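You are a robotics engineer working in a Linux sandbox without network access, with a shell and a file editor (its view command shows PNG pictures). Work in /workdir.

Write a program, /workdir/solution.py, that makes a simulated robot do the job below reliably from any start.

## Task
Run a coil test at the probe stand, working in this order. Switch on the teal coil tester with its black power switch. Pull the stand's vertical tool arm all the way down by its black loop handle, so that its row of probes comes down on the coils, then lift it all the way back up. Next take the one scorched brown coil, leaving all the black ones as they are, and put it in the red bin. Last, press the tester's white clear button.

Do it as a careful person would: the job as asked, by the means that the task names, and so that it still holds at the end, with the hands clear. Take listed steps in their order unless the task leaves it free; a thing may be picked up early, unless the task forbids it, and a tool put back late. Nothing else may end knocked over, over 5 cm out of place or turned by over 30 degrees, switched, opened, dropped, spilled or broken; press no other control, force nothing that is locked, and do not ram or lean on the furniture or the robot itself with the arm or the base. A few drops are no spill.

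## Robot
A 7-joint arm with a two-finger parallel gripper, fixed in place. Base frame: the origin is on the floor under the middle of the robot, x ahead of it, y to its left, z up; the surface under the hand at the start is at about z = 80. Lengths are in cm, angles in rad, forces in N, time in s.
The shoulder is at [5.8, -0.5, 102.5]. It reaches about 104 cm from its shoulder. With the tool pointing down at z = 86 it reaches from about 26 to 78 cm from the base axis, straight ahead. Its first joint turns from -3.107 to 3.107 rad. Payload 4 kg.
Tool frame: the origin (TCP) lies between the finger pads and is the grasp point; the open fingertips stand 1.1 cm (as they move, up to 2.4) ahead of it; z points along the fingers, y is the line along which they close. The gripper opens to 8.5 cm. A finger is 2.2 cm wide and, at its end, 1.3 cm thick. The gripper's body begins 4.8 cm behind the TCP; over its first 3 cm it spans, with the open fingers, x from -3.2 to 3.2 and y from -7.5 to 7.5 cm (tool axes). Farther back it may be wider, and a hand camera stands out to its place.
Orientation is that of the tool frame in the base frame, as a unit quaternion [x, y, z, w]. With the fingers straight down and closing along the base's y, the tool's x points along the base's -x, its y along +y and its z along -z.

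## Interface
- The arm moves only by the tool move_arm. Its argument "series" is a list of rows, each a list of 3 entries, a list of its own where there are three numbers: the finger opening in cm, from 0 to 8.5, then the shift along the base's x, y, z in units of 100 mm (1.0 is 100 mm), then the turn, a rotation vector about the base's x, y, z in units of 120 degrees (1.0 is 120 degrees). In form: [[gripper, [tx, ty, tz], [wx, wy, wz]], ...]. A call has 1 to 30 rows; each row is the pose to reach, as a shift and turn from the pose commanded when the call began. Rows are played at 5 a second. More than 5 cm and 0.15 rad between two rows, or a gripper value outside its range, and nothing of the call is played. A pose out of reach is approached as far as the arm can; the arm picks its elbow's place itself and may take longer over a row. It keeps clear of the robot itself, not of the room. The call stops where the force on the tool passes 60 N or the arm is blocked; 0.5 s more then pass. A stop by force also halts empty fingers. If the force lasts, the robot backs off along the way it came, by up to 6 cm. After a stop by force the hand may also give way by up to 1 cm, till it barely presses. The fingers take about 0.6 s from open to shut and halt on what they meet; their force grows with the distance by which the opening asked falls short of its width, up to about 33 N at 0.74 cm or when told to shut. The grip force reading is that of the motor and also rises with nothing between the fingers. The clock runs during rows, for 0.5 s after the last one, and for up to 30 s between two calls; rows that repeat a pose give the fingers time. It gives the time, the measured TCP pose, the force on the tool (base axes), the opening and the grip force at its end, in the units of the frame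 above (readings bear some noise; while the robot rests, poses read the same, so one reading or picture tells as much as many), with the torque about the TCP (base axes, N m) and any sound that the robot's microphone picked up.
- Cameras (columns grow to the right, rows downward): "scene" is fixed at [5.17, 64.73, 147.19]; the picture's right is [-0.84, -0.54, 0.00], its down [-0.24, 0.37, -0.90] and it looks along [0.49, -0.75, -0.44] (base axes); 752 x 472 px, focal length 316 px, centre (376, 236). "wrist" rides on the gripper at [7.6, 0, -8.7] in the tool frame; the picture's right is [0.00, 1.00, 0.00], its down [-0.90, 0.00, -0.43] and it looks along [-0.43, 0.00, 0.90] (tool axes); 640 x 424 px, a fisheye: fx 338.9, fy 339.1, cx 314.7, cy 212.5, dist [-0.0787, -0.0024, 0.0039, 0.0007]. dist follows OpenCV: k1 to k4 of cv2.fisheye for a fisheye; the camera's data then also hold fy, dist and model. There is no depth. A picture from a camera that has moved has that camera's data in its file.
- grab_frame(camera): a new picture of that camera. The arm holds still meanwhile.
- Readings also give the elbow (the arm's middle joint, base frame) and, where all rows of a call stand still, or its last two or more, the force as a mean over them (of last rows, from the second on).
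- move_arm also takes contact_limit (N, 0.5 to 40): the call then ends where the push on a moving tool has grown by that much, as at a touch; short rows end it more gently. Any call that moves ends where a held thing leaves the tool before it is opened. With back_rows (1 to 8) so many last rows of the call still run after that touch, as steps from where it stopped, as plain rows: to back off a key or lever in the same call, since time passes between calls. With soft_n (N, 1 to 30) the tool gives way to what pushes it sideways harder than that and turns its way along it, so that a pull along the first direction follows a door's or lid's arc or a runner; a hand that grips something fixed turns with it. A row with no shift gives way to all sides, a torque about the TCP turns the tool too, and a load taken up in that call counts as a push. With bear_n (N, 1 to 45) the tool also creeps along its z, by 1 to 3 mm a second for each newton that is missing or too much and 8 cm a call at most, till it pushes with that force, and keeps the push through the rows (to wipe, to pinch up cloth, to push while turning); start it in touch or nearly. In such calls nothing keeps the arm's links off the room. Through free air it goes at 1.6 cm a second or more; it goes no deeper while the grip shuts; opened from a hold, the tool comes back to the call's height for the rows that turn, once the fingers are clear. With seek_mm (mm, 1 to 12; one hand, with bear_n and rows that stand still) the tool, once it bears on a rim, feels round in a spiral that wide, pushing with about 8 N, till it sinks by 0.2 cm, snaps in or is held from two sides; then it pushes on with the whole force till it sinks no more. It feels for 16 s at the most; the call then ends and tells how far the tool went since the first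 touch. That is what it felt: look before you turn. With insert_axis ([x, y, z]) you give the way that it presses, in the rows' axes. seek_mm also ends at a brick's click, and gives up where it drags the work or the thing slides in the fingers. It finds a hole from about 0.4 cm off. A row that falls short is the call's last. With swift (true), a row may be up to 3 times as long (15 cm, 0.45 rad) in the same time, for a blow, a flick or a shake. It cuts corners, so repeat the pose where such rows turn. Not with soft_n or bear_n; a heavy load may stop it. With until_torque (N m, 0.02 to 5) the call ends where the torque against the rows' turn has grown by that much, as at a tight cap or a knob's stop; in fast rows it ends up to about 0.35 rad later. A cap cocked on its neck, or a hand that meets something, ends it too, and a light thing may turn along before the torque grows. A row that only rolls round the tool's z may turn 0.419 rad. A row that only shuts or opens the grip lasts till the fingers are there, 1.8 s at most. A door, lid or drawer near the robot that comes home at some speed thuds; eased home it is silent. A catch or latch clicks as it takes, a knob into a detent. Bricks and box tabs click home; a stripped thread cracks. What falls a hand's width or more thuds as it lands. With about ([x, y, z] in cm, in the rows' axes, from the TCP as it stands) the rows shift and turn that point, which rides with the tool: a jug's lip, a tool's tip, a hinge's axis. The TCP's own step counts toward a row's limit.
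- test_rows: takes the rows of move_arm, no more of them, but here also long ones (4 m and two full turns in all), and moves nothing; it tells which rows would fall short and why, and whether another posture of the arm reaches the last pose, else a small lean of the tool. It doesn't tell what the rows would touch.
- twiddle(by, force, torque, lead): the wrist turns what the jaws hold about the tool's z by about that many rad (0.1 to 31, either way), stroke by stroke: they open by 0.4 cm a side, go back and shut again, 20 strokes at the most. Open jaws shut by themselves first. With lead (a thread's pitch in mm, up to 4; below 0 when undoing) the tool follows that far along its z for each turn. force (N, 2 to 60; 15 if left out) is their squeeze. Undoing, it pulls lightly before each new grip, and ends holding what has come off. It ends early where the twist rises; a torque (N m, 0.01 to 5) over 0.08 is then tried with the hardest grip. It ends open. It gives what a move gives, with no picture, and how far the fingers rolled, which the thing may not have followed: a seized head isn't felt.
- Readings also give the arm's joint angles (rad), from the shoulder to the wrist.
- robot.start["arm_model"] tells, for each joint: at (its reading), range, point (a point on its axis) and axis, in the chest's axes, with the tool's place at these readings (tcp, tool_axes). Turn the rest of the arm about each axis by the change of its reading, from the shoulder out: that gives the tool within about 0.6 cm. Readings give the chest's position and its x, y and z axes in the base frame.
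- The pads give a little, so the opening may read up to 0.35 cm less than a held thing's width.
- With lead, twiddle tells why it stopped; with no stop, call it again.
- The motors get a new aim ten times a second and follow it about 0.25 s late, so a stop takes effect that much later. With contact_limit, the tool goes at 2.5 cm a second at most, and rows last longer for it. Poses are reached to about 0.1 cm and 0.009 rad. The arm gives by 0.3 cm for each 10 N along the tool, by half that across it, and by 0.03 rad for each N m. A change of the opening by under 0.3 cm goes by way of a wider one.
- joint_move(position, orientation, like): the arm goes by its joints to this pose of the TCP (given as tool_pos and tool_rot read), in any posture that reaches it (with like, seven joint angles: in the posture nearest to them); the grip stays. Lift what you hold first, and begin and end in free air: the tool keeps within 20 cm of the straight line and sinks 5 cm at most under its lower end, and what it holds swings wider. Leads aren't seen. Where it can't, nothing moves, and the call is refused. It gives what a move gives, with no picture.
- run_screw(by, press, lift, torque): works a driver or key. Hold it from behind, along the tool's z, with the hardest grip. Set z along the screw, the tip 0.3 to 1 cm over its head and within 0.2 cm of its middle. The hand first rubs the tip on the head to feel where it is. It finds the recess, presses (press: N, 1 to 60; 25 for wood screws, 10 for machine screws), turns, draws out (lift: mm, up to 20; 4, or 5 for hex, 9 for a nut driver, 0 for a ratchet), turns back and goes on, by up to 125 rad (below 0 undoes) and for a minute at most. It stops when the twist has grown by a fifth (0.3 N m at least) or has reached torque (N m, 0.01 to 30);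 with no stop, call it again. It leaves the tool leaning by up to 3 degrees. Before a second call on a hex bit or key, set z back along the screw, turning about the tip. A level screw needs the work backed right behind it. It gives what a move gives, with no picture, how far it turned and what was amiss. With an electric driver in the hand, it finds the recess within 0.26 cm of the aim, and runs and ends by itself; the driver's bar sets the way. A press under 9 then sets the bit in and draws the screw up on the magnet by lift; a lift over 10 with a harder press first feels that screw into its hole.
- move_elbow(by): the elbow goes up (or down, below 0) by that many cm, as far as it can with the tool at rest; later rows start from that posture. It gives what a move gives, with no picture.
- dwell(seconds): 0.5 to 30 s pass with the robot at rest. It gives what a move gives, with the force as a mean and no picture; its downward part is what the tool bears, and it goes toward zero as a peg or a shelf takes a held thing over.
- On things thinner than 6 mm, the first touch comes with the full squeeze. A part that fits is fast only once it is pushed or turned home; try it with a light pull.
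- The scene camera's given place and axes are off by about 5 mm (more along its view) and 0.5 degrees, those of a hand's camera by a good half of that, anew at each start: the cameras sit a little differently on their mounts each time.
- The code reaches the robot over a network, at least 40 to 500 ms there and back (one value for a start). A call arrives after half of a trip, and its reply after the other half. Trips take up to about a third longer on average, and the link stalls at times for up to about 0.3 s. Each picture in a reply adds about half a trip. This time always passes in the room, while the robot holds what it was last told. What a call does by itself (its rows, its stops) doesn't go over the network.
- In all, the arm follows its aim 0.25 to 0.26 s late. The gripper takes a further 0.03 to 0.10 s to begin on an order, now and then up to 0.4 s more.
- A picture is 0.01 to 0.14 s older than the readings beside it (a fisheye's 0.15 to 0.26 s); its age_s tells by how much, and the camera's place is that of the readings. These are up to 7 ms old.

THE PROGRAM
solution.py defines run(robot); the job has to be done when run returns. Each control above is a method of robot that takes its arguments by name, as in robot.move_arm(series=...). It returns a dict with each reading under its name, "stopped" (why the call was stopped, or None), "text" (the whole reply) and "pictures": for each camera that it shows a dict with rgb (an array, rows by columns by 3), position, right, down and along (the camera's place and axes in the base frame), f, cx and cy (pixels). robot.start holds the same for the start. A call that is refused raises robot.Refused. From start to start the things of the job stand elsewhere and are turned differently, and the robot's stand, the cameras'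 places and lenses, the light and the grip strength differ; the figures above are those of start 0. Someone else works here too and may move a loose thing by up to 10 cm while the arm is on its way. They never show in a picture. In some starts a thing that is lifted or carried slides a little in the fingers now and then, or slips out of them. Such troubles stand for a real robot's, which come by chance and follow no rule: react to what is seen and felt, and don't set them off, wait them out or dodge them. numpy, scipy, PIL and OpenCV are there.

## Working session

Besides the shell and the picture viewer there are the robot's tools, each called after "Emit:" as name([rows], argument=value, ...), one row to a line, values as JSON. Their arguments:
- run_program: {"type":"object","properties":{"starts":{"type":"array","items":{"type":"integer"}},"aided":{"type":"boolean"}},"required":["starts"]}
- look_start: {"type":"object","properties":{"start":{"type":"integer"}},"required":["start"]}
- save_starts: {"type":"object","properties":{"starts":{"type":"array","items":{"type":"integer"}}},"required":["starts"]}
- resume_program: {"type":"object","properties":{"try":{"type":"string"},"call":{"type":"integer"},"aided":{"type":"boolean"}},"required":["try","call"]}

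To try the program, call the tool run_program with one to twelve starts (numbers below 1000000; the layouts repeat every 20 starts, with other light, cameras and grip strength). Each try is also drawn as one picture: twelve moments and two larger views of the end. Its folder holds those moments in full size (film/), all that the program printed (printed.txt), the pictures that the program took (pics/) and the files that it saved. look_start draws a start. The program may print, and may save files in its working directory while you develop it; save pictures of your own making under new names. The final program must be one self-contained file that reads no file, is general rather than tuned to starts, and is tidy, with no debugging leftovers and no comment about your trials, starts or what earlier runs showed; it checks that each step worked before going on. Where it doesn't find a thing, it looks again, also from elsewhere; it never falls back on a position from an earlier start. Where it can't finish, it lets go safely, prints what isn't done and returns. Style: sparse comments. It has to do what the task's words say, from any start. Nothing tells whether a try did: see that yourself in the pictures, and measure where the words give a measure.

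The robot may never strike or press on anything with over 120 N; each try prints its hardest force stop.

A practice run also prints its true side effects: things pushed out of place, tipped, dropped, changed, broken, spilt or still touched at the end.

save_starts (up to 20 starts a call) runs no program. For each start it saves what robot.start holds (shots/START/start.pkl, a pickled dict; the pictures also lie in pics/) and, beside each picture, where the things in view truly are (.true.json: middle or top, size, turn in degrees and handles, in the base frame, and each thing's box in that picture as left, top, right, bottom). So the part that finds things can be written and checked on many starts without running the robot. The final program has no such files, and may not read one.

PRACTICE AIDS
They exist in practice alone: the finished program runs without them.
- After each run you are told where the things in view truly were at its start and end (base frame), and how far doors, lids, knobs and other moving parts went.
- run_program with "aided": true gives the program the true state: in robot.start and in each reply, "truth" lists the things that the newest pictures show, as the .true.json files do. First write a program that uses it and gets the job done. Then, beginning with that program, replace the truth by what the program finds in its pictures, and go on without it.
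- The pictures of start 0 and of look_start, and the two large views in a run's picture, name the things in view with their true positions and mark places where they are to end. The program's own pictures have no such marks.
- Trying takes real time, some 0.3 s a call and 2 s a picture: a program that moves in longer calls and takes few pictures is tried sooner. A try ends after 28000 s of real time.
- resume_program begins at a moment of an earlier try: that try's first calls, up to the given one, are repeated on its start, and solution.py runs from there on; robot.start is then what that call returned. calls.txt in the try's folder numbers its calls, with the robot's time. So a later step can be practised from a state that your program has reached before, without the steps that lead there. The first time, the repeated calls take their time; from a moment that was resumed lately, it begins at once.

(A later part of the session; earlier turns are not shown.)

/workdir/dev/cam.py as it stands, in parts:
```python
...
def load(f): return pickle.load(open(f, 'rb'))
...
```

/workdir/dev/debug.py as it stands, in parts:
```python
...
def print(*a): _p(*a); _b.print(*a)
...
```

```bash
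cd /workdir && sed -n 330,680p dev/main.py
```

```text
        directions = np.linalg.svd(rays - rays.mean(0), full_matrices=False)[2]
        self.level_direction = unit(np.cross(np.cross(self.ray, directions[0]), UP))
        self.length, self.width = np.ptp(rays @ directions[:2].T, axis=0) + 1 / view.focal[0]

    def fits(self, point):
        """Whether the coil's ring would look like this at that point."""
        distance = (point - self.view.position) @ self.ray
        return 1.2 < self.length * distance < 3.9 and 0.35 < self.width * distance < 2.4


def brown_blobs(view):
    warm, yellow, red = view.hues()
    mask = (warm > 0.22) & (warm < 0.95) & (yellow > 0.18) & (yellow > 0.5 * warm) & (red > 25)
    mask = cv2.morphologyEx(mask.astype(np.uint8), cv2.MORPH_OPEN, np.ones((3, 3), np.uint8))
    count, ids, stats, _ = cv2.connectedComponentsWithStats(mask)
    return [Blob(view, np.argwhere(ids == k)[:, ::-1]) for k in range(1, count)
            if 15 <= stats[k, cv2.CC_STAT_AREA] <= 4000 and np.median(warm[ids == k]) > 0.3]


class Ring:
    """The scorched coil's winding, where the rays of its blobs in several views cross."""

    def __init__(self, blobs):
        self.blobs = blobs
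        normals = [np.eye(3) - np.outer(b.ray, b.ray) for b in blobs]
        weights = np.ones(len(blobs))
        for _ in range(2):
            self.point = np.linalg.solve(sum(w * n for w, n in zip(weights, normals)) + 1e-9 * np.eye(3),
                                         sum(w * n @ b.view.position for w, n, b in zip(weights, normals, blobs)))
            offsets = [self.point - b.view.position for b in blobs]
            weights = [400 / (offset @ offset + 1) for offset in offsets]
        self.miss = max(np.linalg.norm(n @ offset) for n, offset in zip(normals, offsets))
        self.direction = np.linalg.svd([b.level_direction for b in blobs])[2][0]

    def seen_again(self, view):
        """The ring with one more view taken in, or None if it isn't there."""
        rings = [Ring(self.blobs + [b]) for b in brown_blobs(view) if b.fits(self.point)]
        return min((r for r in rings if r.miss < 0.7 and np.linalg.norm(r.point - self.point) < 2),
                   key=lambda r: r.miss, default=None)


def find_rings(first, second):
    """Places where two views agree on a brown ring."""
    others = brown_blobs(second)
    rings = [Ring([a, b]) for a in brown_blobs(first) for b in others]
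    return [r for r in rings if r.miss < 0.4 and all(b.fits(r.point) for b in r.blobs)]


def bin_pattern(view, frame, step):
    """The bin's silhouette on the level of its rim, with a negative band around it."""
    rays = frame.out([(sx * x, sy * y, z) for (x, y), z in ((BIN_RIM, BIN_HEIGHT), (BIN_FOOT, 0.0))
                      for sx, sy in product((1, -1), repeat=2)]) - view.position
    corners = view.position + rays * rays[0, 2] / rays[:, 2:] - frame.origin
    half = round(22 / step)
    hull = cv2.convexHull(np.round(16 * (corners[:, 1::-1] / step + half)).astype(np.int32))
    inside = cv2.fillConvexPoly(np.zeros((2 * half + 1,) * 2, np.float32), hull, 1.0, shift=4)
    band = cv2.dilate(inside, cv2.getStructuringElement(cv2.MORPH_ELLIPSE, (2 * round(1.5 / step) + 1,) * 2))
    return (2 * inside - band) / inside.sum()


def find_bin(view, bench_z, near=None):
    """Best match of the bin's silhouette with what is red, anywhere or near a place: (score, frame)."""
    def match(place, yaws, span, step):
        plane = grid(22 + span, 22 + span, step) + place
        seen, half = view.sample(plane + BIN_HEIGHT * UP, redness), round(22 / step)
        scores = np.array([cv2.matchTemplate(seen, bin_pattern(view, Frame(place, yaw), step), cv2.TM_CCORR)
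                           for yaw in yaws])
        n, i, j = np.unravel_index(scores.argmax(), scores.shape)
        return float(scores.max()), Frame(plane[i + half, j + half], yaws[n])

    warm, yellow, red = view.hues()
    redness = np.where((warm > 0.35) & (yellow < 0.55 * warm) & (red > 30), 1, -0.3 * (red > 12)).astype(np.float32)
    plane = grid(105, 105, 1.0) + bench_z * UP if near is None else grid(14, 14, 1.0) + near
    share = cv2.blur(np.maximum(view.sample(plane + BIN_HEIGHT * UP, redness), 0), (11, 11))
    found = [(0.0, None)]
    while share.max() > 0.2 and len(found) < 7:
        i, j = np.unravel_index(share.argmax(), share.shape)
        cv2.circle(share, (int(j), int(i)), 14, 0, -1)
        _, frame = match(plane[i, j], np.arange(0, 180, 10), 10, 0.5)
        found.append(match(frame.origin, frame.yaw + np.arange(-10, 11, 2), 2, 0.2))
    return max(found, key=lambda f: f[0])


def bin_holds_coil(view, frame):
    """Whether the coil's grey foot and posts show against the red within the bin's rim."""
    opening = frame.out(grid(BIN_RIM[0] - 1, BIN_RIM[1] - 1, 0.1) + BIN_HEIGHT * UP)
    return (view.sample(opening, view.hues()[0]) < 0.25).mean() > 0.01


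# ---------------------------------------------------------------- the arm

class Arm:
    """Moves to absolute poses, keeping count of the pose last commanded."""

    def __init__(self, robot):
        self.robot = robot
        start = robot.start
        self.read(start)
        joints = np.array(start["arm_model"]["point"], float)
        self.shoulder = joints[1] + start["chest position"]
        self.stretch = np.linalg.norm(joints[3] - joints[1]) + np.linalg.norm(joints[5] - joints[3])
        self.hand_length = np.linalg.norm(start["arm_model"]["tcp"] - joints[5])
        self.grip, self.carrying = 8.5, False
        self.pos = self.at.copy()
        self.att = attitude_of(self.axes, self.azimuth(self.at) + 180 + np.degrees(start["joint angles"][6]))
        camera = start["pictures"]["wrist"]
        self.camera_place = (np.array(camera["position"]) - self.at) @ self.axes
        self.camera_along = np.array(camera["along"]) @ self.axes
        self.mount = np.zeros(6)

    def read(self, reply):
        self.at = np.array(reply["tool_pos"], float)
        self.axes = Rot.from_quat(reply["tool_rot"]).as_matrix()
        self.force = np.array(reply.get("mean force", reply["contact_force"]), float)
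        self.width = reply["grip_width"]

    def azimuth(self, point):
        return bearing(point - self.shoulder)

    def reach_left(self, pos, axes):
        """How far the wrist is from being stretched out or folded up."""
        distance = np.linalg.norm(pos - self.hand_length * axes[:, 2] - self.shoulder)
        return min(distance - 25, self.stretch - distance)

    def reaches(self, pos, att):
        return self.reach_left(pos, tool_axes(att)) > 2

    def upright(self, pos, spin, least=0):
        """The attitude with the least outward lean in which the arm reaches pos with ease."""
        options = [attitude(lean, self.azimuth(pos), spin) for lean in range(least, 56)]
        return next((att for att in options if self.reaches(pos, att)), options[0])

    def move(self, pos=None, att=None, grip=None, step=4.0, turn=7.5, hold=0, **limits):
        """A straight move; returns why it stopped early, or None."""
        goal = np.concatenate([self.pos if pos is None else pos, self.att if att is None else att])
        here = np.concatenate([self.pos, self.att])
        self.grip = self.grip if grip is None else float(np.clip(grip, 0, 8.5))
        change = goal - here
        angle = np.linalg.norm(change[3:5]) + abs(change[5])
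        count = max(1, int(np.ceil(max(np.linalg.norm(change[:3]) / step, angle / turn))))
        way = [here + change * k / count for k in range(1, count + 1)] + [goal] * hold
        size = int(np.clip(150 * count / (angle + 1), 1, 30))
        for k in range(0, len(way), size):
            axes = tool_axes(self.att)
            rows = [[self.grip, ((pose[:3] - self.pos) / 10).tolist(),
                     (Rot.from_matrix(tool_axes(pose[3:]) @ axes.T).as_rotvec(degrees=True) / 120).tolist()]
                    for pose in way[k:k + size]]
            reply = self.robot.move_arm(series=rows, **limits)
            self.read(reply)
            self.pos, self.att = np.split(way[k:k + size][-1].copy(), 2)
            if reply["stopped"]:
                self.take_as_commanded()
            if self.carrying and self.width < 0.25:
                self.carrying = False
                raise Slipped()
            if reply["stopped"]:
                return reply["stopped"]
        return None

    def take_as_commanded(self):
        self.pos, self.att = self.at.copy(), attitude_of(self.axes, self.att[2])

    def off_by(self, pos, att):
        return np.linalg.norm(self.at - pos), np.degrees(Rot.from_matrix(tool_axes(att) @ self.axes.T).magnitude())

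    def travel(self, pos=None, att=None, **options):
        """A move through free air that has to arrive."""
        pos = self.pos if pos is None else pos
        att = self.att if att is None else att
        for _ in range(3):
            why = self.move(pos, att, **options)
            shift, turn = self.off_by(pos, att)
            if shift < 0.5 and turn < 1.5:
                return
            if why and np.linalg.norm(self.force) > 12:
                break
            self.move(hold=1)
            self.take_as_commanded()
        if shift > 2 or turn > 6:
            raise NotDone(f"the arm did not get to {np.round(pos, 1)} ({why})")

    def set_grip(self, grip):
        self.move(grip=grip, hold=3)

    def look(self, camera="wrist"):
        reply = self.robot.grab_frame(camera=camera)
        return View(reply["pictures"][camera], self.mount if camera == "wrist" else np.zeros(6))

    def look_from(self, pos, att=None, grip=None):
        self.travel(pos, att, grip=grip, hold=2)
        return self.look()

    def facing(self, target, axes, distance, rise=0.0):
        """Where the TCP must be for the hand camera to face a target; rise keeps it above the fingers."""
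        return target - axes @ (self.camera_place + distance * unit(self.camera_along + [0, 0, rise]))


# ---------------------------------------------------------------- the job

class Job:
    def __init__(self, robot):
        self.arm = Arm(robot)
        self.first_views = [View(robot.start["pictures"][name]) for name in ("wrist", "scene")]
        self.home = self.arm.pos.copy()
        self.tester = self.stand = self.bin = None
        self.bench_z = BENCH_Z

    def survey(self):
        """Views of the bench from high up, the nearest bearings first."""
        for azimuth in sorted(range(-105, 36, 35), key=lambda a: abs(a - bearing(self.arm.pos))):
            here = bearing(self.arm.pos)
            with suppress(NotDone):
                for on_the_way in np.linspace(here, azimuth, 2 + int(abs(azimuth - here) / 45))[1:]:
                    self.go_high(on_the_way)
            yield self.arm.look()

    def go_high(self, azimuth):
        pos = np.linalg.norm(self.home[:2]) * heading(azimuth) + self.home[2] * UP
        self.arm.travel(pos, attitude(15, azimuth, self.arm.azimuth(pos) + 25), hold=2)

    # ---- power switch

    def tester_guesses(self):
        """Clear sightings at once, doubtful ones only after the whole bench has been looked at."""
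        doubtful = []
        for view in chain(self.first_views, self.survey()):
            score, frame = find_tester(view)
            if score > 0.74:
                yield frame
            elif score > 0.6:
                doubtful.append((score, frame))
        yield from (frame for _, frame in sorted(doubtful, key=lambda d: -d[0]))

    def measure_tester(self, frame):
        """Look at the tester from several sides, which also shows how the hand camera sits."""
        arm = self.arm
        azimuth = arm.azimuth(frame.origin)
        sightings = []
        for lean, spin, distance in ((30, 20, 27), (8, 25, 21), (15, 100, 21), (25, 180, 18)):
            att = attitude(lean, azimuth, azimuth + spin)
            while lean < 40 and not arm.reaches(arm.facing(frame.origin, tool_axes(att), distance), att):
                lean += 2
                att = attitude(lean, azimuth, azimuth + spin)
            view = arm.look_from(arm.facing(frame.origin, tool_axes(att), distance), att)
            score, seen = match_panel(view, [frame.origin], frame.yaw + np.arange(-6, 7, 1.5), 4, 0.2)
            if score < 0.45 and not sightings:
                return False
            frame = seen if score > 0.55 else frame
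            sightings.append((view, read_labels(view, frame)))
        if sum(len(labels) >= 2 for _, labels in sightings) < 3:
            return False
        self.tester, arm.mount, error = fit_tester(sightings, frame)
        self.bench_z = self.tester.origin[2] - PANEL_HEIGHT
        self.stand = self.stand or Frame(self.tester.out(STAND_FROM_TESTER), self.tester.yaw)
        return error < 1.0

    def view_tester(self):
        target = self.tester.out(DISPLAY)
        azimuth = self.arm.azimuth(target)
        att = attitude(25, azimuth, azimuth + 25)
        self.go(self.arm.facing(target, tool_axes(att), 30), att, grip=8.5, hold=2)
        return self.arm.look()

    def read_display(self):
        return display_face(self.view_tester(), self.tester)

    def switch_on(self):
        if not any(self.measure_tester(frame) for frame in self.tester_guesses()):
            raise NotDone("the tester was not found")
        arm, tester = self.arm, self.tester
        top = tester.out(KNOB)
        # A slight lean keeps the finger links off the display housing.
        off = arm.upright(top + (TIP + 1.5) * UP, tester.yaw + 180, least=6)
        along = tool_axes(off)[:, 2]
        hold = top - 0.85 * UP - (TIP - 0.85) * along
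        for _ in range(3):
            turned = knob_turn(arm.look_from(hold - 5 * along, off, grip=3.0), tester)
            if turned is None:
                continue
            turned = 0 if abs(turned) < 12 else turned
            arm.travel(att=off - [0, 0, turned], grip=2.4)
            if not arm.move(hold, step=1.0, contact_limit=8):
                arm.set_grip(0)
                if 0.5 < arm.width < 1.6:
                    arm.move(att=off - [0, 0, 93], turn=4, hold=1, until_torque=0.6)
                arm.set_grip(arm.width + 0.7)
            arm.move(hold - 4 * along, step=1.5)
            turned = knob_turn(arm.look(), tester)
            arm.travel(hold - 5 * along + 3 * UP - 6 * tester.axes[:, 0], attitude(20, arm.azimuth(top), arm.att[2]))
            if display_lit(self.read_display()) and (turned is None or turned > 75):
                return
        raise NotDone("the tester's display did not light up")

    # ---- probe arm

    def locate_handle(self, guess, span):
        arm = self.arm
        for aside in (0, -7, 7):
            front = Frame(guess.out([0, aside, 0]), guess.yaw)
            spin = max(guess.yaw, arm.azimuth(guess.origin) + 10)
            views = [arm.look_from(front.out([-16, 2, 2]), attitude(58, guess.yaw, spin), grip=8.5),
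                     arm.look_from(front.out([-14, 0, 5]), attitude(60, guess.yaw, guess.yaw + 90))]
            frame, contrast = find_handle(views, front, span)
            if contrast > 0.45:
                return frame, views
        raise NotDone("the probe arm's handle was not found")

    def holds_handle(self):
        return 1.2 < self.arm.width < 2.4

    def slide(self, direction, push, distance):
        """Take the handle up (+1) or down (-1), easing into its end stop; True if it is there."""
        arm = self.arm
        begin = arm.at[2]
        if distance > 2.5:
            arm.move(arm.pos + direction * (distance - 1.5) * UP, step=0.5, contact_limit=30)
        while self.holds_handle() and abs(arm.at[2] - begin) < distance + 4:
            before = arm.at[2]
            arm.move(arm.pos + direction * 0.5 * UP, step=0.17, hold=2, contact_limit=30)
            resistance = -direction * arm.force[2]
            if resistance > push and abs(arm.at[2] - before) < 0.15 or resistance > 2 * push:
                return self.holds_handle()
        return False

    def work_probe_arm(self):
        arm = self.arm
        handle, views = self.locate_handle(Frame(self.stand.out(HANDLE_HEIGHT * UP), self.stand.yaw), (6, 6, 5))
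        self.stand = Frame(np.append(handle.origin[:2], self.bench_z), handle.yaw)
        top, was_down = handle.origin[2], False
        for _ in range(3):
            att = attitude(60, handle.yaw, handle.yaw + 90)
            along = tool_axes(att)[:, 2]
            close = arm.look_from(handle.origin - 7 * along, att, grip=4.5)
            handle, _ = find_handle(views + [close], handle, (0.5, 0.5, 0.5))
            if not arm.move(handle.origin, step=1.0, contact_limit=8):
                arm.set_grip(0)
            if not was_down and self.holds_handle():
                was_down = self.slide(-1, 16, arm.at[2] - (top - STROKE)) and top - arm.at[2] > STROKE - 1
            if self.holds_handle():
                self.slide(1, 8, top - arm.at[2])
            level = arm.at[2]
            arm.move(np.append(arm.pos[:2], level), step=0.4, hold=1)
            arm.set_grip(4.5)
            arm.move(arm.pos - 9 * along, step=2.0)
            handle, views = self.locate_handle(Frame(np.append(handle.origin[:2], level), handle.yaw), (2, 2, 5))
            if was_down and handle.origin[2] > top - 0.4:
                return
        raise NotDone("the probe arm is not back up" if was_down else "the probe arm did not go all the way down")

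    # ---- moving among the things on the bench
```

```bash
cd /workdir && sed -n 680,1000p dev/main.py; cat dev/debug.py; cat dev/build.sh
```

```text
    def clearance(self, pos, axes):
        centres = pos + HAND[:, :3] @ axes.T
        gaps = [centres[:, 2] - self.bench_z]
        for frame, boxes in ((self.stand, STAND_BOXES), (self.tester, TESTER_BOXES), (self.bin, BIN_BOXES)):
            if frame is not None:
                local = frame.into(centres)
                gaps += [np.linalg.norm(local - np.clip(local, *box), axis=1) for box in boxes]
        return (np.min(gaps, 0) - HAND[:, 3]).min()

    def choose(self, spot, places, cost=None, room=1.5):
        """The most upright attitude of low cost in which the hand has reach and room at its places."""
        azimuth = self.arm.azimuth(spot)
        best = (np.inf, None)
        for lean, aside, spin in product(range(0, 56, 5), (0, -15, 20, 40, 60), range(20, 201, 10)):
            att = attitude(lean, azimuth + aside, azimuth + spin)
            total = 0.5 * lean + 0.02 * abs(aside) + 0.05 * spin
            if total < best[0]:
                axes = tool_axes(att)
                total += cost(axes) if cost else 0
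            if total < best[0]:
                total += 40 * max(max(room - self.clearance(p, axes), 4 - self.arm.reach_left(p, axes), 0)
                                  for p in places(axes))
            if total < best[0]:
                best = (total, att)
        return best[1]

    def in_front(self, point):
        """The nearest place before the stand where the hand is free to turn."""
        x, y, z = self.stand.into(point)
        return self.stand.out([min(x, -15), y, max(z, 22)])

    def go(self, pos, att, **options):
        """Travel straight where there is room, else by way of the free space before the stand."""
        arm = self.arm
        way = np.linspace([*arm.pos, *arm.att], [*pos, *att], 15)
        room = [self.clearance(pose[:3], tool_axes(pose[3:])) for pose in way]
        if min(room) < min(4, room[0], room[-1]) - 0.2:
            arm.travel(self.in_front(arm.pos))
            arm.travel(self.in_front(pos), att)
        arm.travel(pos, att, **options)

    def look_down_at(self, spot, shifts=(0,)):
        def places(axes):
            return [self.arm.facing(spot, axes, 31, rise=1) + shift * axes[:, 1] for shift in shifts]

        att = self.choose(spot, places, room=3)
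        views = []
        for pos in places(tool_axes(att)):
            self.go(pos, att, hold=2)
            views.append(self.arm.look())
        return views

    # ---- coil

    def locate_bin(self, views):
        found = (find_bin(view, self.bench_z) for view in chain(views, self.survey()))
        self.bin = next((frame for score, frame in found if score > 0.7), self.bin)
        if self.bin is None:
            raise NotDone("the red bin was not found")

    def bin_stayed(self, view):
        """Whether the bin shows where it was; its place is brought up to date."""
        score, frame = find_bin(view, self.bench_z, near=self.bin.origin)
        if score < 0.4:
            return False
        before, self.bin = self.bin, frame
        return np.linalg.norm(frame.origin - before.origin) < 1.5

    def view_bin(self):
        for n in range(6):
            view, = self.look_down_at(self.bin.origin)
            if self.bin_stayed(view):
                return view
            if n % 2:
                self.locate_bin([self.arm.look("scene")])
        raise NotDone("the red bin was lost from sight")

    def look_over_tray(self, y):
        att = attitude(50, self.stand.yaw, self.stand.yaw)
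        views = []
        for shift in (4.5, -4.5):
            self.go(self.stand.out([-7, np.clip(y, -12, 8) + shift, 27.5]), att, grip=8.5, hold=2)
            views.append(self.arm.look())
        return views

    def ring_in_sight(self, spot, last_place):
        """Look at a spot of the stand's frame from two sides: the likeliest ring, or None."""
        if spot[0] > TRAY_FRONT:
            views = self.look_over_tray(spot[1])
        else:
            views = self.look_down_at(self.stand.out([*spot, 0]), (4.5, -4.5))
        rings = [r for r in find_rings(*views)
                 if self.could_rest_at(r.point) and np.linalg.norm((r.point - last_place)[:2]) < 40]
        return max(rings, key=lambda r: sum(b.length * b.width for b in r.blobs), default=None)

    def find_coil(self, last_place):
        """Look for the brown ring on the tray and on the bench, nearest to where it was last first."""
        x, y, _ = self.stand.into(last_place)
        spots = [(2, -5), (2, 6), (2, -12), (min(x, -11), y), (-14, y - 18), (-14, y + 18), (-28, y)]
        for spot in sorted(spots, key=lambda s: np.hypot(s[0] - x, s[1] - y)):
            ring = self.ring_in_sight(spot, last_place)
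            if ring and np.linalg.norm(self.stand.into(ring.point)[:2] - spot) > 12:
                ring = self.ring_in_sight(self.stand.into(ring.point)[:2], last_place)
            if ring:
                return ring
        raise NotDone("the scorched coil was not found")

    def could_rest_at(self, point):
        x, y, z = self.stand.into(point)
        on_tray = TRAY_FRONT - 2 < x < 22 and abs(y) < 17 and TRAY_HEIGHT - 1 < z < TRAY_HEIGHT + 7
        return on_tray or x < 0 and -3 < z < BIN_HEIGHT + 2

    def deep_in_bin(self, point):
        return all(abs(self.bin.into(point)) < (*BIN_FOOT, BIN_HEIGHT - 2))

    def in_slot(self, ring):
        x, _, z = self.stand.into(ring.point)
        return x > 4.5 and z > TRAY_HEIGHT + 2.7

    def grasp_point(self, ring, axes):
        along = axes[:, 2]
        if self.in_slot(ring):
            return ring.point + self.stand.axes @ [0.7, 0, 0.25] - TIP * along
        # The fingertips straddle a lying ring with their lowest corners just clear of what it lies on.
        height = self.stand.into(ring.point)[2]
        depth = min(0.85, height - TRAY_HEIGHT * (height > TRAY_HEIGHT - 1) - 0.12)
        corner = 1.1 * abs(axes[2, 0]) + 1.5 * abs(axes[2, 1])
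        return ring.point + along * [0.9, 0.9, 0] - TIP * along + (corner - depth) * UP

    def plan_grasp(self, ring):
        """Attitude, opening, and where in the tool frame an upright coil's middle will be (or None)."""
        def places(axes):
            return [self.grasp_point(ring, axes) + shift for shift in (0, 3.3 * UP, -8 * axes[:, 2])]

        def misfit(axes):
            return 60 * abs(axes[:, 1] @ ring.direction) + 120 * abs(axes[2, 1])

        if self.in_slot(ring):
            return attitude(50, self.stand.yaw, self.stand.yaw), 2.6, np.array([1.5, 2.0, 4.0])
        att = self.choose(ring.point, places, misfit, room=0.5)
        width = max(b.width * np.linalg.norm(ring.point - b.view.position) for b in ring.blobs)
        return att, 1.9 + width + 1.5 * abs(tool_axes(att)[:, 1] @ ring.direction), None

    def pick(self, ring):
        """Take the coil by its ring; returns the point of the tool frame to bring over the bin's middle."""
        arm = self.arm
        att, opening, middle = self.plan_grasp(ring)
        axes = tool_axes(att)
        for back, move in ((8, self.go), (3.5, arm.travel)):
            move(self.grasp_point(ring, axes) - back * axes[:, 2], att, grip=opening, hold=2)
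            ring = ring.seen_again(arm.look())
            if ring is None:
                raise Slipped()
        if arm.move(self.grasp_point(ring, axes), step=0.5, hold=1, contact_limit=4):
            arm.move(arm.pos - 0.15 * axes[:, 2])
        arm.set_grip(0)
        if not 0.25 < arm.width < 3.4:
            arm.set_grip(opening)
            raise Slipped()
        arm.carrying = True
        arm.move(arm.pos + self.stand.axes @ [-0.7, 0, 3.3], step=0.5)
        arm.travel(self.in_front(arm.pos), step=2.5)
        return middle

    def plan_release(self, middle):
        """Attitude and TCP that hold the coil just over the bin's floor."""
        def place(axes):
            return self.bin.origin + 4 * UP - axes @ ([0, 0, TIP - 0.5] if middle is None else middle)

        def crosswise(axes):
            """A coil picked up lying down reaches out from the fingers: it goes in lengthwise."""
            return 90 * abs(axes[:, 1 if self.arm.width < 2.2 else 0] @ self.bin.axes[:, 0])

        att = self.choose(self.bin.origin, lambda axes: [place(axes) + z * UP for z in (0, 8)],
                          crosswise if middle is None else None, room=1.0)
        return att, place(tool_axes(att))

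    def put_in_bin(self, middle):
        arm = self.arm
        for _ in range(4):
            self.view_bin()
            att, low = self.plan_release(middle)
            self.go(low + 8 * UP, att, hold=2)
            if not self.bin_stayed(arm.look()):
                continue
            arm.move(low, step=1.0, hold=1, contact_limit=5)
            if self.bin_stayed(arm.look()):
                arm.carrying = False
                arm.set_grip(arm.width + 2)
            arm.travel(low + 8 * UP, step=2.0)
            if not arm.carrying:
                return
        raise NotDone("the red bin did not stay in place")

    def bin_coil(self):
        arm = self.arm
        self.locate_bin(self.first_views)
        place = self.stand.out([7, -4, 0])
        for _ in range(8):
            ring = self.find_coil(place)
            if self.deep_in_bin(ring.point):
                return
            try:
                self.put_in_bin(self.pick(ring))
            except Slipped:
                arm.move(arm.pos - 4 * arm.axes[:, 2], step=1.0)
            place = arm.pos + 4 * arm.axes[:, 2]
            if bin_holds_coil(self.view_bin(), self.bin):
                return
        raise NotDone("the scorched coil is not in the bin")

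    # ---- clear button

    def press_clear(self):
        arm = self.arm
        for force in (6, 8, 10):
            view = self.view_tester()
            score, seen = match_panel(view, [self.tester.origin], self.tester.yaw + np.arange(-20, 21, 2), 12, 0.25)
            if score > 0.65 and np.linalg.norm(seen.origin - self.tester.origin) > 1:
                self.measure_tester(seen)
                view = self.view_tester()
            top = self.tester.out(BUTTON)
            att = arm.upright(top + (TIP + 1.5) * UP, arm.azimuth(top) + 25)
            touch = top - TIP * tool_axes(att)[:, 2]
            arm.travel(touch + 5 * UP, attitude(np.linalg.norm(att[:2]) + 5, arm.azimuth(top), att[2]), grip=0)
            arm.travel(touch + UP, att, step=1.5, hold=1)
            arm.move(touch - 0.5 * UP, step=0.2, hold=2, contact_limit=10)
            while arm.force[2] < force and touch[2] - arm.pos[2] < 1.8:
                arm.move(arm.pos - 0.2 * UP, hold=2)
            arm.move(touch + 2 * UP, step=1.0)
            if display_changed(display_face(view, self.tester), self.read_display()):
                return
        raise NotDone("the count on the display did not clear")

    def withdraw(self):
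        self.go_high(bearing(self.arm.pos))

    def let_go(self):
        arm = self.arm
        if arm.carrying:
            arm.carrying = False
            arm.travel(self.in_front(arm.pos), attitude(20, arm.azimuth(arm.pos), arm.att[2]))
            arm.move(np.append(arm.pos[:2], self.bench_z + 3), step=1.0, contact_limit=4)
        arm.set_grip(max(arm.grip, arm.width + 1.5))
        arm.move(arm.pos - 8 * arm.axes[:, 2], step=1.0, contact_limit=15)


def run(robot):
    job = Job(robot)
    steps = [("switch on the tester", job.switch_on), ("pull the probe arm down and lift it", job.work_probe_arm),
             ("put the scorched coil in the bin", job.bin_coil), ("press the clear button", job.press_clear),
             ("withdraw the hand", job.withdraw)]
    for n, (_, step) in enumerate(steps):
        try:
            step()
        except (NotDone, robot.Refused) as trouble:
            print(f"Stopped: {trouble}. Not done: {'; '.join(name for name, _ in steps[n:])}.")
            with suppress(NotDone, robot.Refused):
                job.let_go()
            return
    print("The coil test is done.")


# ======== debug wrapper
import time as _time
import builtins as _b
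np.set_printoptions(precision=2, suppress=True, linewidth=220)
_DROPS = None
_log = []
def _p(*a): _log.append(' '.join(str(x) for x in a))
def print(*a): _p(*a); _b.print(*a)
_run = run
def _fmt(v):
    if isinstance(v, Frame): return f"Frame({np.round(v.origin,2)}, {v.yaw:.1f})"
    if isinstance(v, (tuple, list)): return '(' + ', '.join(_fmt(x) for x in v) + ')'
    if isinstance(v, dict): return str(list(v))
    if isinstance(v, (float, np.floating)): return '%.2f' % v
    if isinstance(v, Blob): return 'blob%s' % np.round(v.pixel).astype(int)
    if isinstance(v, Ring): return 'ring(%s miss %.2f dir %.0f %s)' % (np.round(v.point, 2), v.miss, bearing(v.direction), _fmt(v.blobs))
    if isinstance(v, View): return 'view'
    return str(v)
def _wrapped(f, name):
    def g(*a, **k):
        t = _time.process_time(); r = f(*a, **k); _p('   ', name, _fmt(r), '[%.1fs]' % (_time.process_time() - t)); return r
    return g
for _n in 'find_tester match_panel read_labels fit_tester knob_turn display_lit display_changed find_handle find_bin find_rings bin_holds_coil'.split():
    if _n in globals(): globals()[_n] = _wrapped(globals()[_n], _n)
Ring.seen_again = _wrapped(Ring.seen_again, 'seen_again')
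for _n in 'plan_grasp plan_release find_coil'.split(): setattr(Job, _n, _wrapped(getattr(Job, _n), _n))
_SHIFT = False
_shifted = []
_view_bin = Job.view_bin
def _view_bin2(s):
    view = _view_bin(s)
    if _SHIFT and s.arm.carrying and not _shifted:
        rng = np.random.default_rng(int(view.rgb.sum()))
        d = rng.uniform(3, 10) * heading(s.stand.yaw + 180 + rng.uniform(-100, 100))
        _shifted.append(d); print('TEST bin belief off by', d.round(1))
        s.bin = Frame(s.bin.origin + d, s.bin.yaw + rng.uniform(-20, 20))
    return view
Job.view_bin = _view_bin2
_arms = []
_init = Arm.__init__
def _init2(s, r): _init(s, r); _arms.append(s)
Arm.__init__ = _init2
class _Spy:
    def __init__(s, r):
        s.r = r; s.start = r.start; s.Refused = r.Refused; s.n = 0; s.rows = 0
        rng = np.random.default_rng(int(np.asarray(r.start['pictures']['wrist']['rgb'], np.int64).sum()))
        s.drop = int(rng.integers(*_DROPS)) if _DROPS else None
    def __getattr__(s, name):
        f = getattr(s.r, name)
        def g(**k):
            dropped = False
            if name == 'move_arm' and s.drop is not None and _arms and _arms[0].carrying:
                rows = k['series']
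                if s.rows + len(rows) >= s.drop:
                    cut = s.drop - s.rows
                    k = dict(series=rows[:cut] + [[3.0] + list(rows[min(cut + d, len(rows) - 1)][1:]) for d in (0, 0)])
                    f(**k); s.n += 1
                    k = dict(series=[[0.0, [0, 0, 0], [0, 0, 0]]] * 3)
                    dropped = True; print('TEST DROP after row', s.drop); s.drop = None
                s.rows += len(rows)
            rep = f(**k); s.n += 1
            if dropped: rep = dict(rep, stopped='test drop')
            if name == 'grab_frame':
                _p(s.n, 'picture', k['camera'])
                for t in rep.get('truth') or []:
                    if t['name'] in ('reject bin',) or t['name'] == 'coil part' and t.get('tilt', 0) > 4: _p('      truth', t['name'], t['centre'], t['yaw'], t['tilt'])
            elif 'tool_pos' in rep:
                extra = [l for l in rep['text'].split('\n') if not l.startswith(('t:', 'tool_', 'contact_f', 'torque', 'grip_w', 'finger_f', 'joint', 'elbow', 'chest', 'mean f', 'stopped'))]
                _p(s.n, 't%.1f' % rep['t'], len(k.get('series', [])), rep['tool_pos'], attitude_of(Rot.from_quat(rep['tool_rot']).as_matrix(), 90).round(0), 'F', np.round(rep.get('mean force', rep['contact_force']), 1).tolist(), 'w', rep['grip_width'], 'q', np.round(rep['joint angles'], 2).tolist(), 'STOP ' + str(rep['stopped'])[:90] if rep['stopped'] else '', *extra)
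                if rep['stopped'] and 'torque grew' not in rep['stopped']: _b.print(s.n, rep['tool_pos'], str(rep['stopped'])[:110])
            return rep
        return g
def run(robot):
    try:
        _run(_Spy(robot))
    finally:
        open('log.txt', 'w').write('\n'.join(_log) + '\n')
#!/bin/bash
cd /workdir; cat dev/main.py dev/debug.py > solution.py
[ -n "$1" ] && sed -i "s/^_DROPS = None/_DROPS = ($1)/" solution.py
python3 -c "import solution" && echo built
[ -n "$2" ] && sed -i "s/^_SHIFT = False/_SHIFT = True/" solution.py
true
```

```bash
cd /workdir && ls runs | tail -30; d=$(ls -d runs/012_*514* 2>/dev/null | head -1); echo $d; grep -v '^    ' $d/log.txt | cut -c1-230 | head -70
```

```text
009_start306
009_start307
009_start310
009_start311
009_start314
009_start315
009_start318
009_start319
010_start400
010_start401
010_start403
010_start404
010_start405
010_start408
010_start409
010_start412
010_start413
010_start416
010_start417
010_start419
011_start500
011_start508
011_start511
011_start512
011_start518
012_start506
012_start511
012_start514
012_start518
012_start519
runs/012_start514
1 t5.0 20 [32.73, 18.11, 127.08] [  6.   4. 220.] F [-0.5, 0.6, 0.3] w 8.55 q [0.29, 0.01, -0.3, 1.13, -0.0, 1.88, 0.12] 
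2 t9.7 20 [31.03, 21.12, 127.01] [12.  8. 81.] F [0.3, 0.6, 0.3] w 8.55 q [0.24, -0.08, -0.41, 1.23, -0.02, 1.74, -2.4] 
3 t11.1 4 [30.85, 21.56, 126.94] [12.  9. 67.] F [0.3, -0.2, -0.2] w 8.55 q [0.22, -0.09, -0.43, 1.25, -0.03, 1.72, -2.64] 
4 picture wrist
5 t14.0 9 [37.66, 0.23, 127.19] [15.  0. 26.] F [0.4, -0.7, 0.2] w 8.55 q [-0.09, -0.12, -0.07, 1.27, -0.01, 1.73, -2.67] 
6 picture wrist
7 t16.9 9 [30.92, -21.34, 127.34] [ 13.  -9. -15.] F [-0.3, -0.4, 0.1] w 8.55 q [-0.39, -0.11, 0.29, 1.25, 0.01, 1.73, -2.72] 
8 picture wrist
9 t19.7 9 [12.9, -35.68, 127.37] [  5. -14. -54.] F [-0.3, 0.1, 0.1] w 8.55 q [-0.71, -0.03, 0.69, 1.18, -0.02, 1.73, -2.69] 
10 t20.8 2 [12.91, -35.66, 127.37] [  5. -14. -54.] F [0.1, 0.0, -0.3] w 8.55 q [-0.71, -0.03, 0.69, 1.18, -0.02, 1.73, -2.69] 
11 t22.0 3 [12.83, -35.26, 126.84] [  5. -14. -54.] F [-0.1, -0.1, 0.2] w 8.55 q [-0.7, -0.05, 0.67, 1.22, -0.0, 1.71, -2.71] 
12 picture wrist
13 t24.8 8 [-9.87, -35.95, 126.93] [ -4. -14. -89.] F [-0.2, -0.3, -0.1] w 8.55 q [-1.07, 0.06, 1.08, 1.13, -0.14, 1.73, -2.59] 
14 picture wrist
15 t33.0 21 [56.77, 2.69, 99.35] [28.  2. 21.] F [1.3, 0.0, -0.1] w 8.55 q [-2.23, -0.53, -1.8, 1.88, -0.98, 0.85, -1.92] 
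16 t34.2 3 [59.92, 4.53, 97.94] [30.  3. 26.] F [1.2, 0.5, -0.6] w 8.55 q [-2.3, -0.57, -1.91, 1.84, -1.06, 0.8, -1.82] 
17 t35.3 2 [59.92, 4.51, 97.96] [30.  3. 26.] F [0.0, 0.1, 0.3] w 8.55 q [-2.3, -0.57, -1.91, 1.84, -1.06, 0.8, -1.82] 
18 t36.5 3 [60.02, 4.15, 98.21] [30.  3. 26.] F [-0.1, -0.4, -0.1] w 8.55 q [-2.31, -0.57, -1.91, 1.84, -1.06, 0.81, -1.82] 
19 picture wrist
20 t38.9 6 [68.51, 5.63, 96.58] [ 8.  1. 32.] F [0.5, 0.3, -0.1] w 8.55 q [-2.65, -0.92, -2.01, 1.04, -0.88, 1.46, -2.18] 
21 picture wrist
22 t42.6 13 [69.12, 4.99, 96.64] [ 15.   2. 106.] F [0.2, 0.0, 0.2] w 8.55 q [-2.67, -0.78, -2.22, 1.22, -0.74, 1.18, -0.86] 
23 picture wrist
24 t46.5 14 [68.36, 6.61, 93.46] [ 25.   3. 186.] F [-0.4, -0.1, 0.2] w 8.55 q [-2.69, -0.65, -2.49, 1.54, -0.68, 0.71, 0.57] 
25 picture wrist
26 t48.9 6 [70.57, 11.29, 95.4] [  6.   1. 179.] F [0.1, 0.1, 0.3] w 3.04 q [-2.75, -0.91, -2.42, 0.87, -0.58, 1.42, 0.13] 
27 picture wrist
28 t50.2 1 [70.57, 11.3, 95.42] [  6.   1. 179.] F [0.1, 0.0, -0.0] w 2.39 q [-2.75, -0.91, -2.42, 0.87, -0.58, 1.42, 0.13] 
29 t52.9 6 [71.31, 11.37, 90.25] [  6.   1. 179.] F [0.2, 0.2, -0.1] w 2.39 q [-2.75, -0.96, -2.45, 0.93, -0.59, 1.31, 0.14] 
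30 t54.5 4 [71.32, 11.45, 90.26] [  6.   1. 180.] F [0.4, 0.8, 0.1] w 0.98 q [-2.75, -0.96, -2.45, 0.92, -0.59, 1.31, 0.14] 
31 t60.2 25 [71.06, 11.27, 90.25] [ 5.  1. 87.] F [-2.8, -4.3, -1.2] w 1.21 q [-2.67, -1.03, -2.17, 0.91, -0.82, 1.42, -1.37]  heard: click
32 t62.7 4 [71.07, 11.27, 90.27] [ 5.  0. 88.] F [-0.2, -0.2, -0.1] w 1.93 q [-2.67, -1.03, -2.17, 0.9, -0.82, 1.42, -1.37] 
33 t64.1 3 [70.91, 11.3, 94.58] [ 6.  1. 87.] F [-0.3, 0.2, -0.6] w 1.93 q [-2.67, -0.98, -2.14, 0.86, -0.82, 1.49, -1.4] 
34 picture wrist
35 t65.7 2 [64.87, 11.2, 98.65] [20.  4. 86.] F [0.2, -0.2, 0.5] w 1.93 q [-2.4, -0.71, -2.05, 1.43, -0.83, 1.09, -1.2] 
36 t68.6 11 [64.89, 3.41, 104.13] [25.  3. 31.] F [-0.1, -0.2, 0.6] w 8.52 q [-2.42, -0.69, -1.82, 1.46, -0.96, 1.18, -1.95] 
37 picture wrist
38 t71.7 11 [55.05, -20.95, 117.88] [58. -0. -0.] F [-0.3, -0.8, 0.2] w 8.52 q [-2.69, -0.2, -1.7, 1.85, -1.3, 0.98, -1.57] 
39 picture wrist
40 t75.6 15 [57.15, -22.81, 120.86] [60. -0. 89.] F [0.0, -0.4, -0.3] w 8.52 q [-2.85, -0.23, -1.81, 1.74, -1.32, 1.03, -0.04] 
41 picture wrist
42 t78.0 4 [64.59, -22.64, 119.37] [60. -0. 90.] F [0.8, -0.1, -0.2] w 4.52 q [-2.96, -0.42, -1.91, 1.62, -1.47, 1.06, -0.09] 
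43 picture wrist
44 t81.9 7 [70.61, -22.86, 115.97] [60. -0. 90.] F [-0.1, -0.6, 0.6] w 4.52 q [-3.02, -0.57, -1.98, 1.54, -1.6, 1.05, -0.09] 
45 t83.6 4 [70.65, -22.85, 115.99] [60. -0. 90.] F [0.0, 0.0, -0.1] w 1.74 q [-3.02, -0.57, -1.98, 1.54, -1.6, 1.05, -0.08] 
46 t88.5 21 [70.65, -22.85, 106.45] [60. -0. 90.] F [-3.1, 1.0, 7.6] w 1.74 q [-3.04, -0.71, -2.01, 1.72, -1.87, 1.08, 0.2] 
47 t90.1 5 [70.66, -22.81, 105.98] [60. -0. 90.] F [-1.4, -0.1, 7.0] w 1.74 q [-3.04, -0.71, -2.01, 1.72, -1.88, 1.09, 0.22] 
48 t91.8 5 [70.66, -22.84, 105.46] [60. -0. 90.] F [-1.5, 0.2, 6.6] w 1.74 q [-3.04, -0.72, -2.01, 1.73, -1.89, 1.09, 0.23] 
49 t93.4 5 [70.68, -22.83, 104.97] [61. -0. 90.] F [-1.9, 0.2, 8.3] w 1.74 q [-3.04, -0.73, -2.02, 1.74, -1.91, 1.09, 0.24]  heard: thud
50 t95.0 5 [70.66, -22.84, 104.68] [60. -0. 90.] F [-5.0, 1.5, 10.6] w 1.74 q [-3.05, -0.74, -2.02, 1.74, -1.92, 1.1, 0.25] 
51 t96.7 5 [70.66, -22.83, 104.62] [61. -0. 90.] F [-4.5, 2.2, 14.5] w 1.74 q [-3.05, -0.74, -2.02, 1.75, -1.92, 1.1, 0.26] 
52 t98.4 5 [70.71, -22.84, 104.59] [61. -0. 90.] F [-7.2, 2.7, 19.5] w 1.74 q [-3.05, -0.74, -2.02, 1.75, -1.94, 1.11, 0.27] 
53 t103.0 20 [70.76, -22.86, 112.55] [60. -0. 90.] F [-0.9, -0.2, -0.8] w 1.74 q [-3.01, -0.63, -1.95, 1.6, -1.7, 1.08, 0.01] 
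54 t104.7 5 [70.76, -22.85, 113.01] [60. -0. 90.] F [-4.3, 0.9, -1.1] w 1.74 q [-3.01, -0.63, -1.95, 1.59, -1.69, 1.08, -0.0] 
55 t106.4 5 [70.74, -22.84, 113.47] [60. -0. 90.] F [-5.1, -0.0, -1.0] w 1.74 q [-3.01, -0.62, -1.94, 1.58, -1.68, 1.08, -0.02] 
56 t108.0 5 [70.73, -22.85, 114.02] [60. -0. 90.] F [-5.5, 0.1, -1.4] w 1.74 q [-3.0, -0.62, -1.94, 1.57, -1.67, 1.08, -0.03] 
57 t109.7 5 [70.73, -22.85, 114.48] [60. -0. 90.] F [-2.9, -1.3, -1.1] w 1.74 q [-3.0, -0.61, -1.93, 1.56, -1.66, 1.09, -0.05] 
58 t111.3 5 [70.75, -22.85, 114.89] [60. -0. 90.] F [-3.8, -1.4, -1.3] w 1.74 q [-3.0, -0.61, -1.93, 1.55, -1.65, 1.09, -0.06] 
59 t113.0 5 [70.73, -22.84, 115.46] [60. -0. 90.] F [-3.8, -1.4, -1.4] w 1.74 q [-3.0, -0.61, -1.92, 1.54, -1.64, 1.09, -0.08] 
60 t114.6 5 [70.74, -22.85, 115.97] [60. -0. 90.] F [-6.0, 0.1, -1.3] w 1.74 q [-3.0, -0.6, -1.92, 1.53, -1.63, 1.09, -0.09] 
61 t116.3 5 [70.74, -22.85, 115.97] [60. -0. 90.] F [-6.9, -0.3, -8.5] w 1.74 q [-3.0, -0.6, -1.92, 1.53, -1.62, 1.09, -0.1] 
62 t117.5 3 [70.74, -22.85, 115.97] [60. -0. 90.] F [-6.4, 0.9, -1.5] w 1.74 q [-3.0, -0.6, -1.92, 1.53, -1.63, 1.1, -0.09] 
63 t119.8 4 [70.74, -22.85, 115.96] [60. -0. 90.] F [-0.1, 0.0, -0.2] w 4.51 q [-3.0, -0.6, -1.92, 1.53, -1.63, 1.1, -0.09] 
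64 t121.4 5 [63.02, -22.64, 120.25] [60.  0. 90.] F [0.5, 0.1, 0.4] w 4.51 q [-2.9, -0.43, -1.78, 1.64, -1.49, 1.14, -0.08] 
65 t125.1 15 [54.8, -20.87, 117.86] [58.  0.  0.] F [-0.1, -0.0, -0.5] w 8.51 q [-2.66, -0.29, -1.56, 1.85, -1.37, 1.12, -1.54] 
66 picture wrist
67 t129.0 15 [56.76, -22.76, 120.95] [60. -0. 90.] F [-0.2, 0.1, 0.1] w 8.51 q [-2.81, -0.27, -1.71, 1.74, -1.36, 1.1, -0.03] 
68 picture wrist
69 t133.9 16 [63.78, -23.21, 107.49] [50. -0. -0.] F [0.1, -0.0, -0.3] w 8.51 q [-2.98, -0.61, -1.86, 1.71, -1.53, 1.15, -1.55] 
70 picture wrist
```

```bash
cd /workdir && python3 - <<'E'
import pickle,glob,numpy as np
np.set_printoptions(precision=2,suppress=True,linewidth=200)
for i in range(20):
    s=pickle.load(open(f'shots/{i}/start.pkl','rb'))
    print(i,np.array(s['tool_pos']),np.array(s['tool_rot']),np.array(s['joint angles']), s['chest position'])
s=pickle.load(open(f'shots/0/start.pkl','rb'))
print(s['arm_model'])
print(s.keys())
E
```

```text
0 [ 33.06 -17.96 126.97] [0. 1. 0. 0.] [-0.29  0.09  0.36  1.03 -0.04  2.02 -2.51] [0.0, -0.01, 102.47]
1 [ 30.93 -21.43 127.  ] [0. 1. 0. 0.] [-0.69  0.11  0.03  1.01 -0.    2.02 -2.42] [0.0, -0.01, 102.48]
2 [ 31.63 -20.35 127.01] [0. 1. 0. 0.] [-0.55  0.1   0.15  1.02 -0.02  2.02 -2.45] [-0.0, 0.01, 102.46]
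3 [ 26.99 -26.18 126.99] [0. 1. 0. 0.] [-0.62  0.12  0.35  1.   -0.05  2.02 -2.19] [-0.01, -0.01, 102.48]
4 [ 34.26 -15.56 126.99] [0. 1. 0. 0.] [-0.05  0.09  0.54  1.04 -0.05  2.02 -2.57] [-0.0, -0.01, 102.48]
5 [ 34.17 -15.75 127.  ] [0. 1. 0. 0.] [-0.04  0.09  0.56  1.04 -0.05  2.02 -2.56] [0.01, -0.01, 102.47]
6 [ -1.14 -37.6  126.88] [ 0.  1. -0.  0.] [-1.77  0.25 -0.01  0.84  0.    2.05 -1.38] [0.01, -0.0, 102.48]
7 [ 19.94 -31.93 127.  ] [0. 1. 0. 0.] [-0.97  0.15  0.27  0.96 -0.04  2.03 -1.93] [0.01, -0.01, 102.49]
8 [ 33.23 -17.68 126.99] [0. 1. 0. 0.] [-0.26  0.09  0.39  1.04 -0.04  2.02 -2.52] [-0.02, -0.0, 102.47]
9 [ 15.13 -34.43 127.01] [0. 1. 0. 0.] [-1.11  0.18  0.29  0.94 -0.06  2.04 -1.77] [-0.01, -0.01, 102.47]
10 [ 31.33 -20.79 127.  ] [0. 1. 0. 0.] [-0.6   0.1   0.11  1.02 -0.01  2.02 -2.44] [-0.01, -0.01, 102.48]
11 [ 37.6    0.43 127.  ] [0. 1. 0. 0.] [ 2.   -0.27  1.54  1.08  0.3   2.05  2.82] [-0.01, -0.0, 102.47]
12 [ 13.1  -35.29 127.01] [0. 1. 0. 0.] [-1.19  0.18  0.27  0.92 -0.05  2.04 -1.71] [0.01, -0.01, 102.48]
13 [ 14.92 -34.54 127.  ] [0. 1. 0. 0.] [-1.14  0.18  0.25  0.93 -0.05  2.04 -1.77] [-0.01, 0.0, 102.49]
14 [ 37.52   3.37 126.99] [0. 1. 0. 0.] [ 2.1  -0.27  1.55  1.08  0.3   2.05  2.73] [0.01, 0.0, 102.48]
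15 [ 36.98  -6.84 127.02] [0. 1. 0. 0.] [ 0.71  0.1   1.11  1.07 -0.1   2.02 -2.79] [0.02, 0.0, 102.48]
16 [ 19.46 -32.18 126.99] [-0.  1.  0.  0.] [-0.85  0.16  0.45  0.96 -0.08  2.03 -1.88] [0.01, 0.0, 102.47]
17 [  2.43 -37.49 126.98] [ 0.  1. -0.  0.] [-1.5   0.23  0.27  0.87 -0.07  2.05 -1.41] [0.01, 0.01, 102.49]
18 [ 37.59   1.19 127.03] [0. 1. 0. 0.] [ 2.02 -0.26  1.54  1.08  0.3   2.05  2.8 ] [0.01, -0.01, 102.48]
19 [ 35.59  12.15 127.  ] [0. 1. 0. 0.] [ 0.05  0.1  -0.41  1.03  0.04  2.02  2.71] [-0.0, -0.0, 102.48]
{'at': [-0.28815, 0.0932, 0.36146, 1.03533, -0.03648, 2.01882, -2.50926], 'range': [[-3.05433, 3.05433], [-2.19911, 2.19911], [-3.05433, 3.05433], [0.03491, 2.53073], [-3.05433, 3.05433], [-2.04204, 2.04204], [-3.05433, 3.05433]], 'point': [[6.0, 0.0, -12.84], [5.85, -0.52, 0.0], [7.54, -1.68, 20.95], [9.81, -1.73, 41.87], [25.35, -12.33, 50.88], [33.06, -17.96, 55.47], [33.07, -17.94, 38.72]], 'axis': [[0.0, 0.0, 1.0], [0.2842, 0.9588, 0.0], [-0.0893, 0.0265, -0.9957], [0.6035, 0.7967, -0.0329], [-0.727, 0.5328, -0.4332], [0.5911, 0.8066, 0.0], [0.0001, 0.0, 1.0]], 'slides': [False, False, False, False, False, False, False], 'tcp': [33.07, -17.94, 24.52], 'tool_axes': [[-1.0, 0.0001, 0.0001], [0.0001, 1.0, 0.0], [-0.0001, 0.0, -1.0]]}
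dict_keys(['stopped', 'text', 't', 'tool_pos', 'tool_rot', 'contact_force', 'torque', 'grip_width', 'finger_force', 'joint angles', 'elbow', 'chest position', 'chest axes', 'pictures', 'arm_model'])
```

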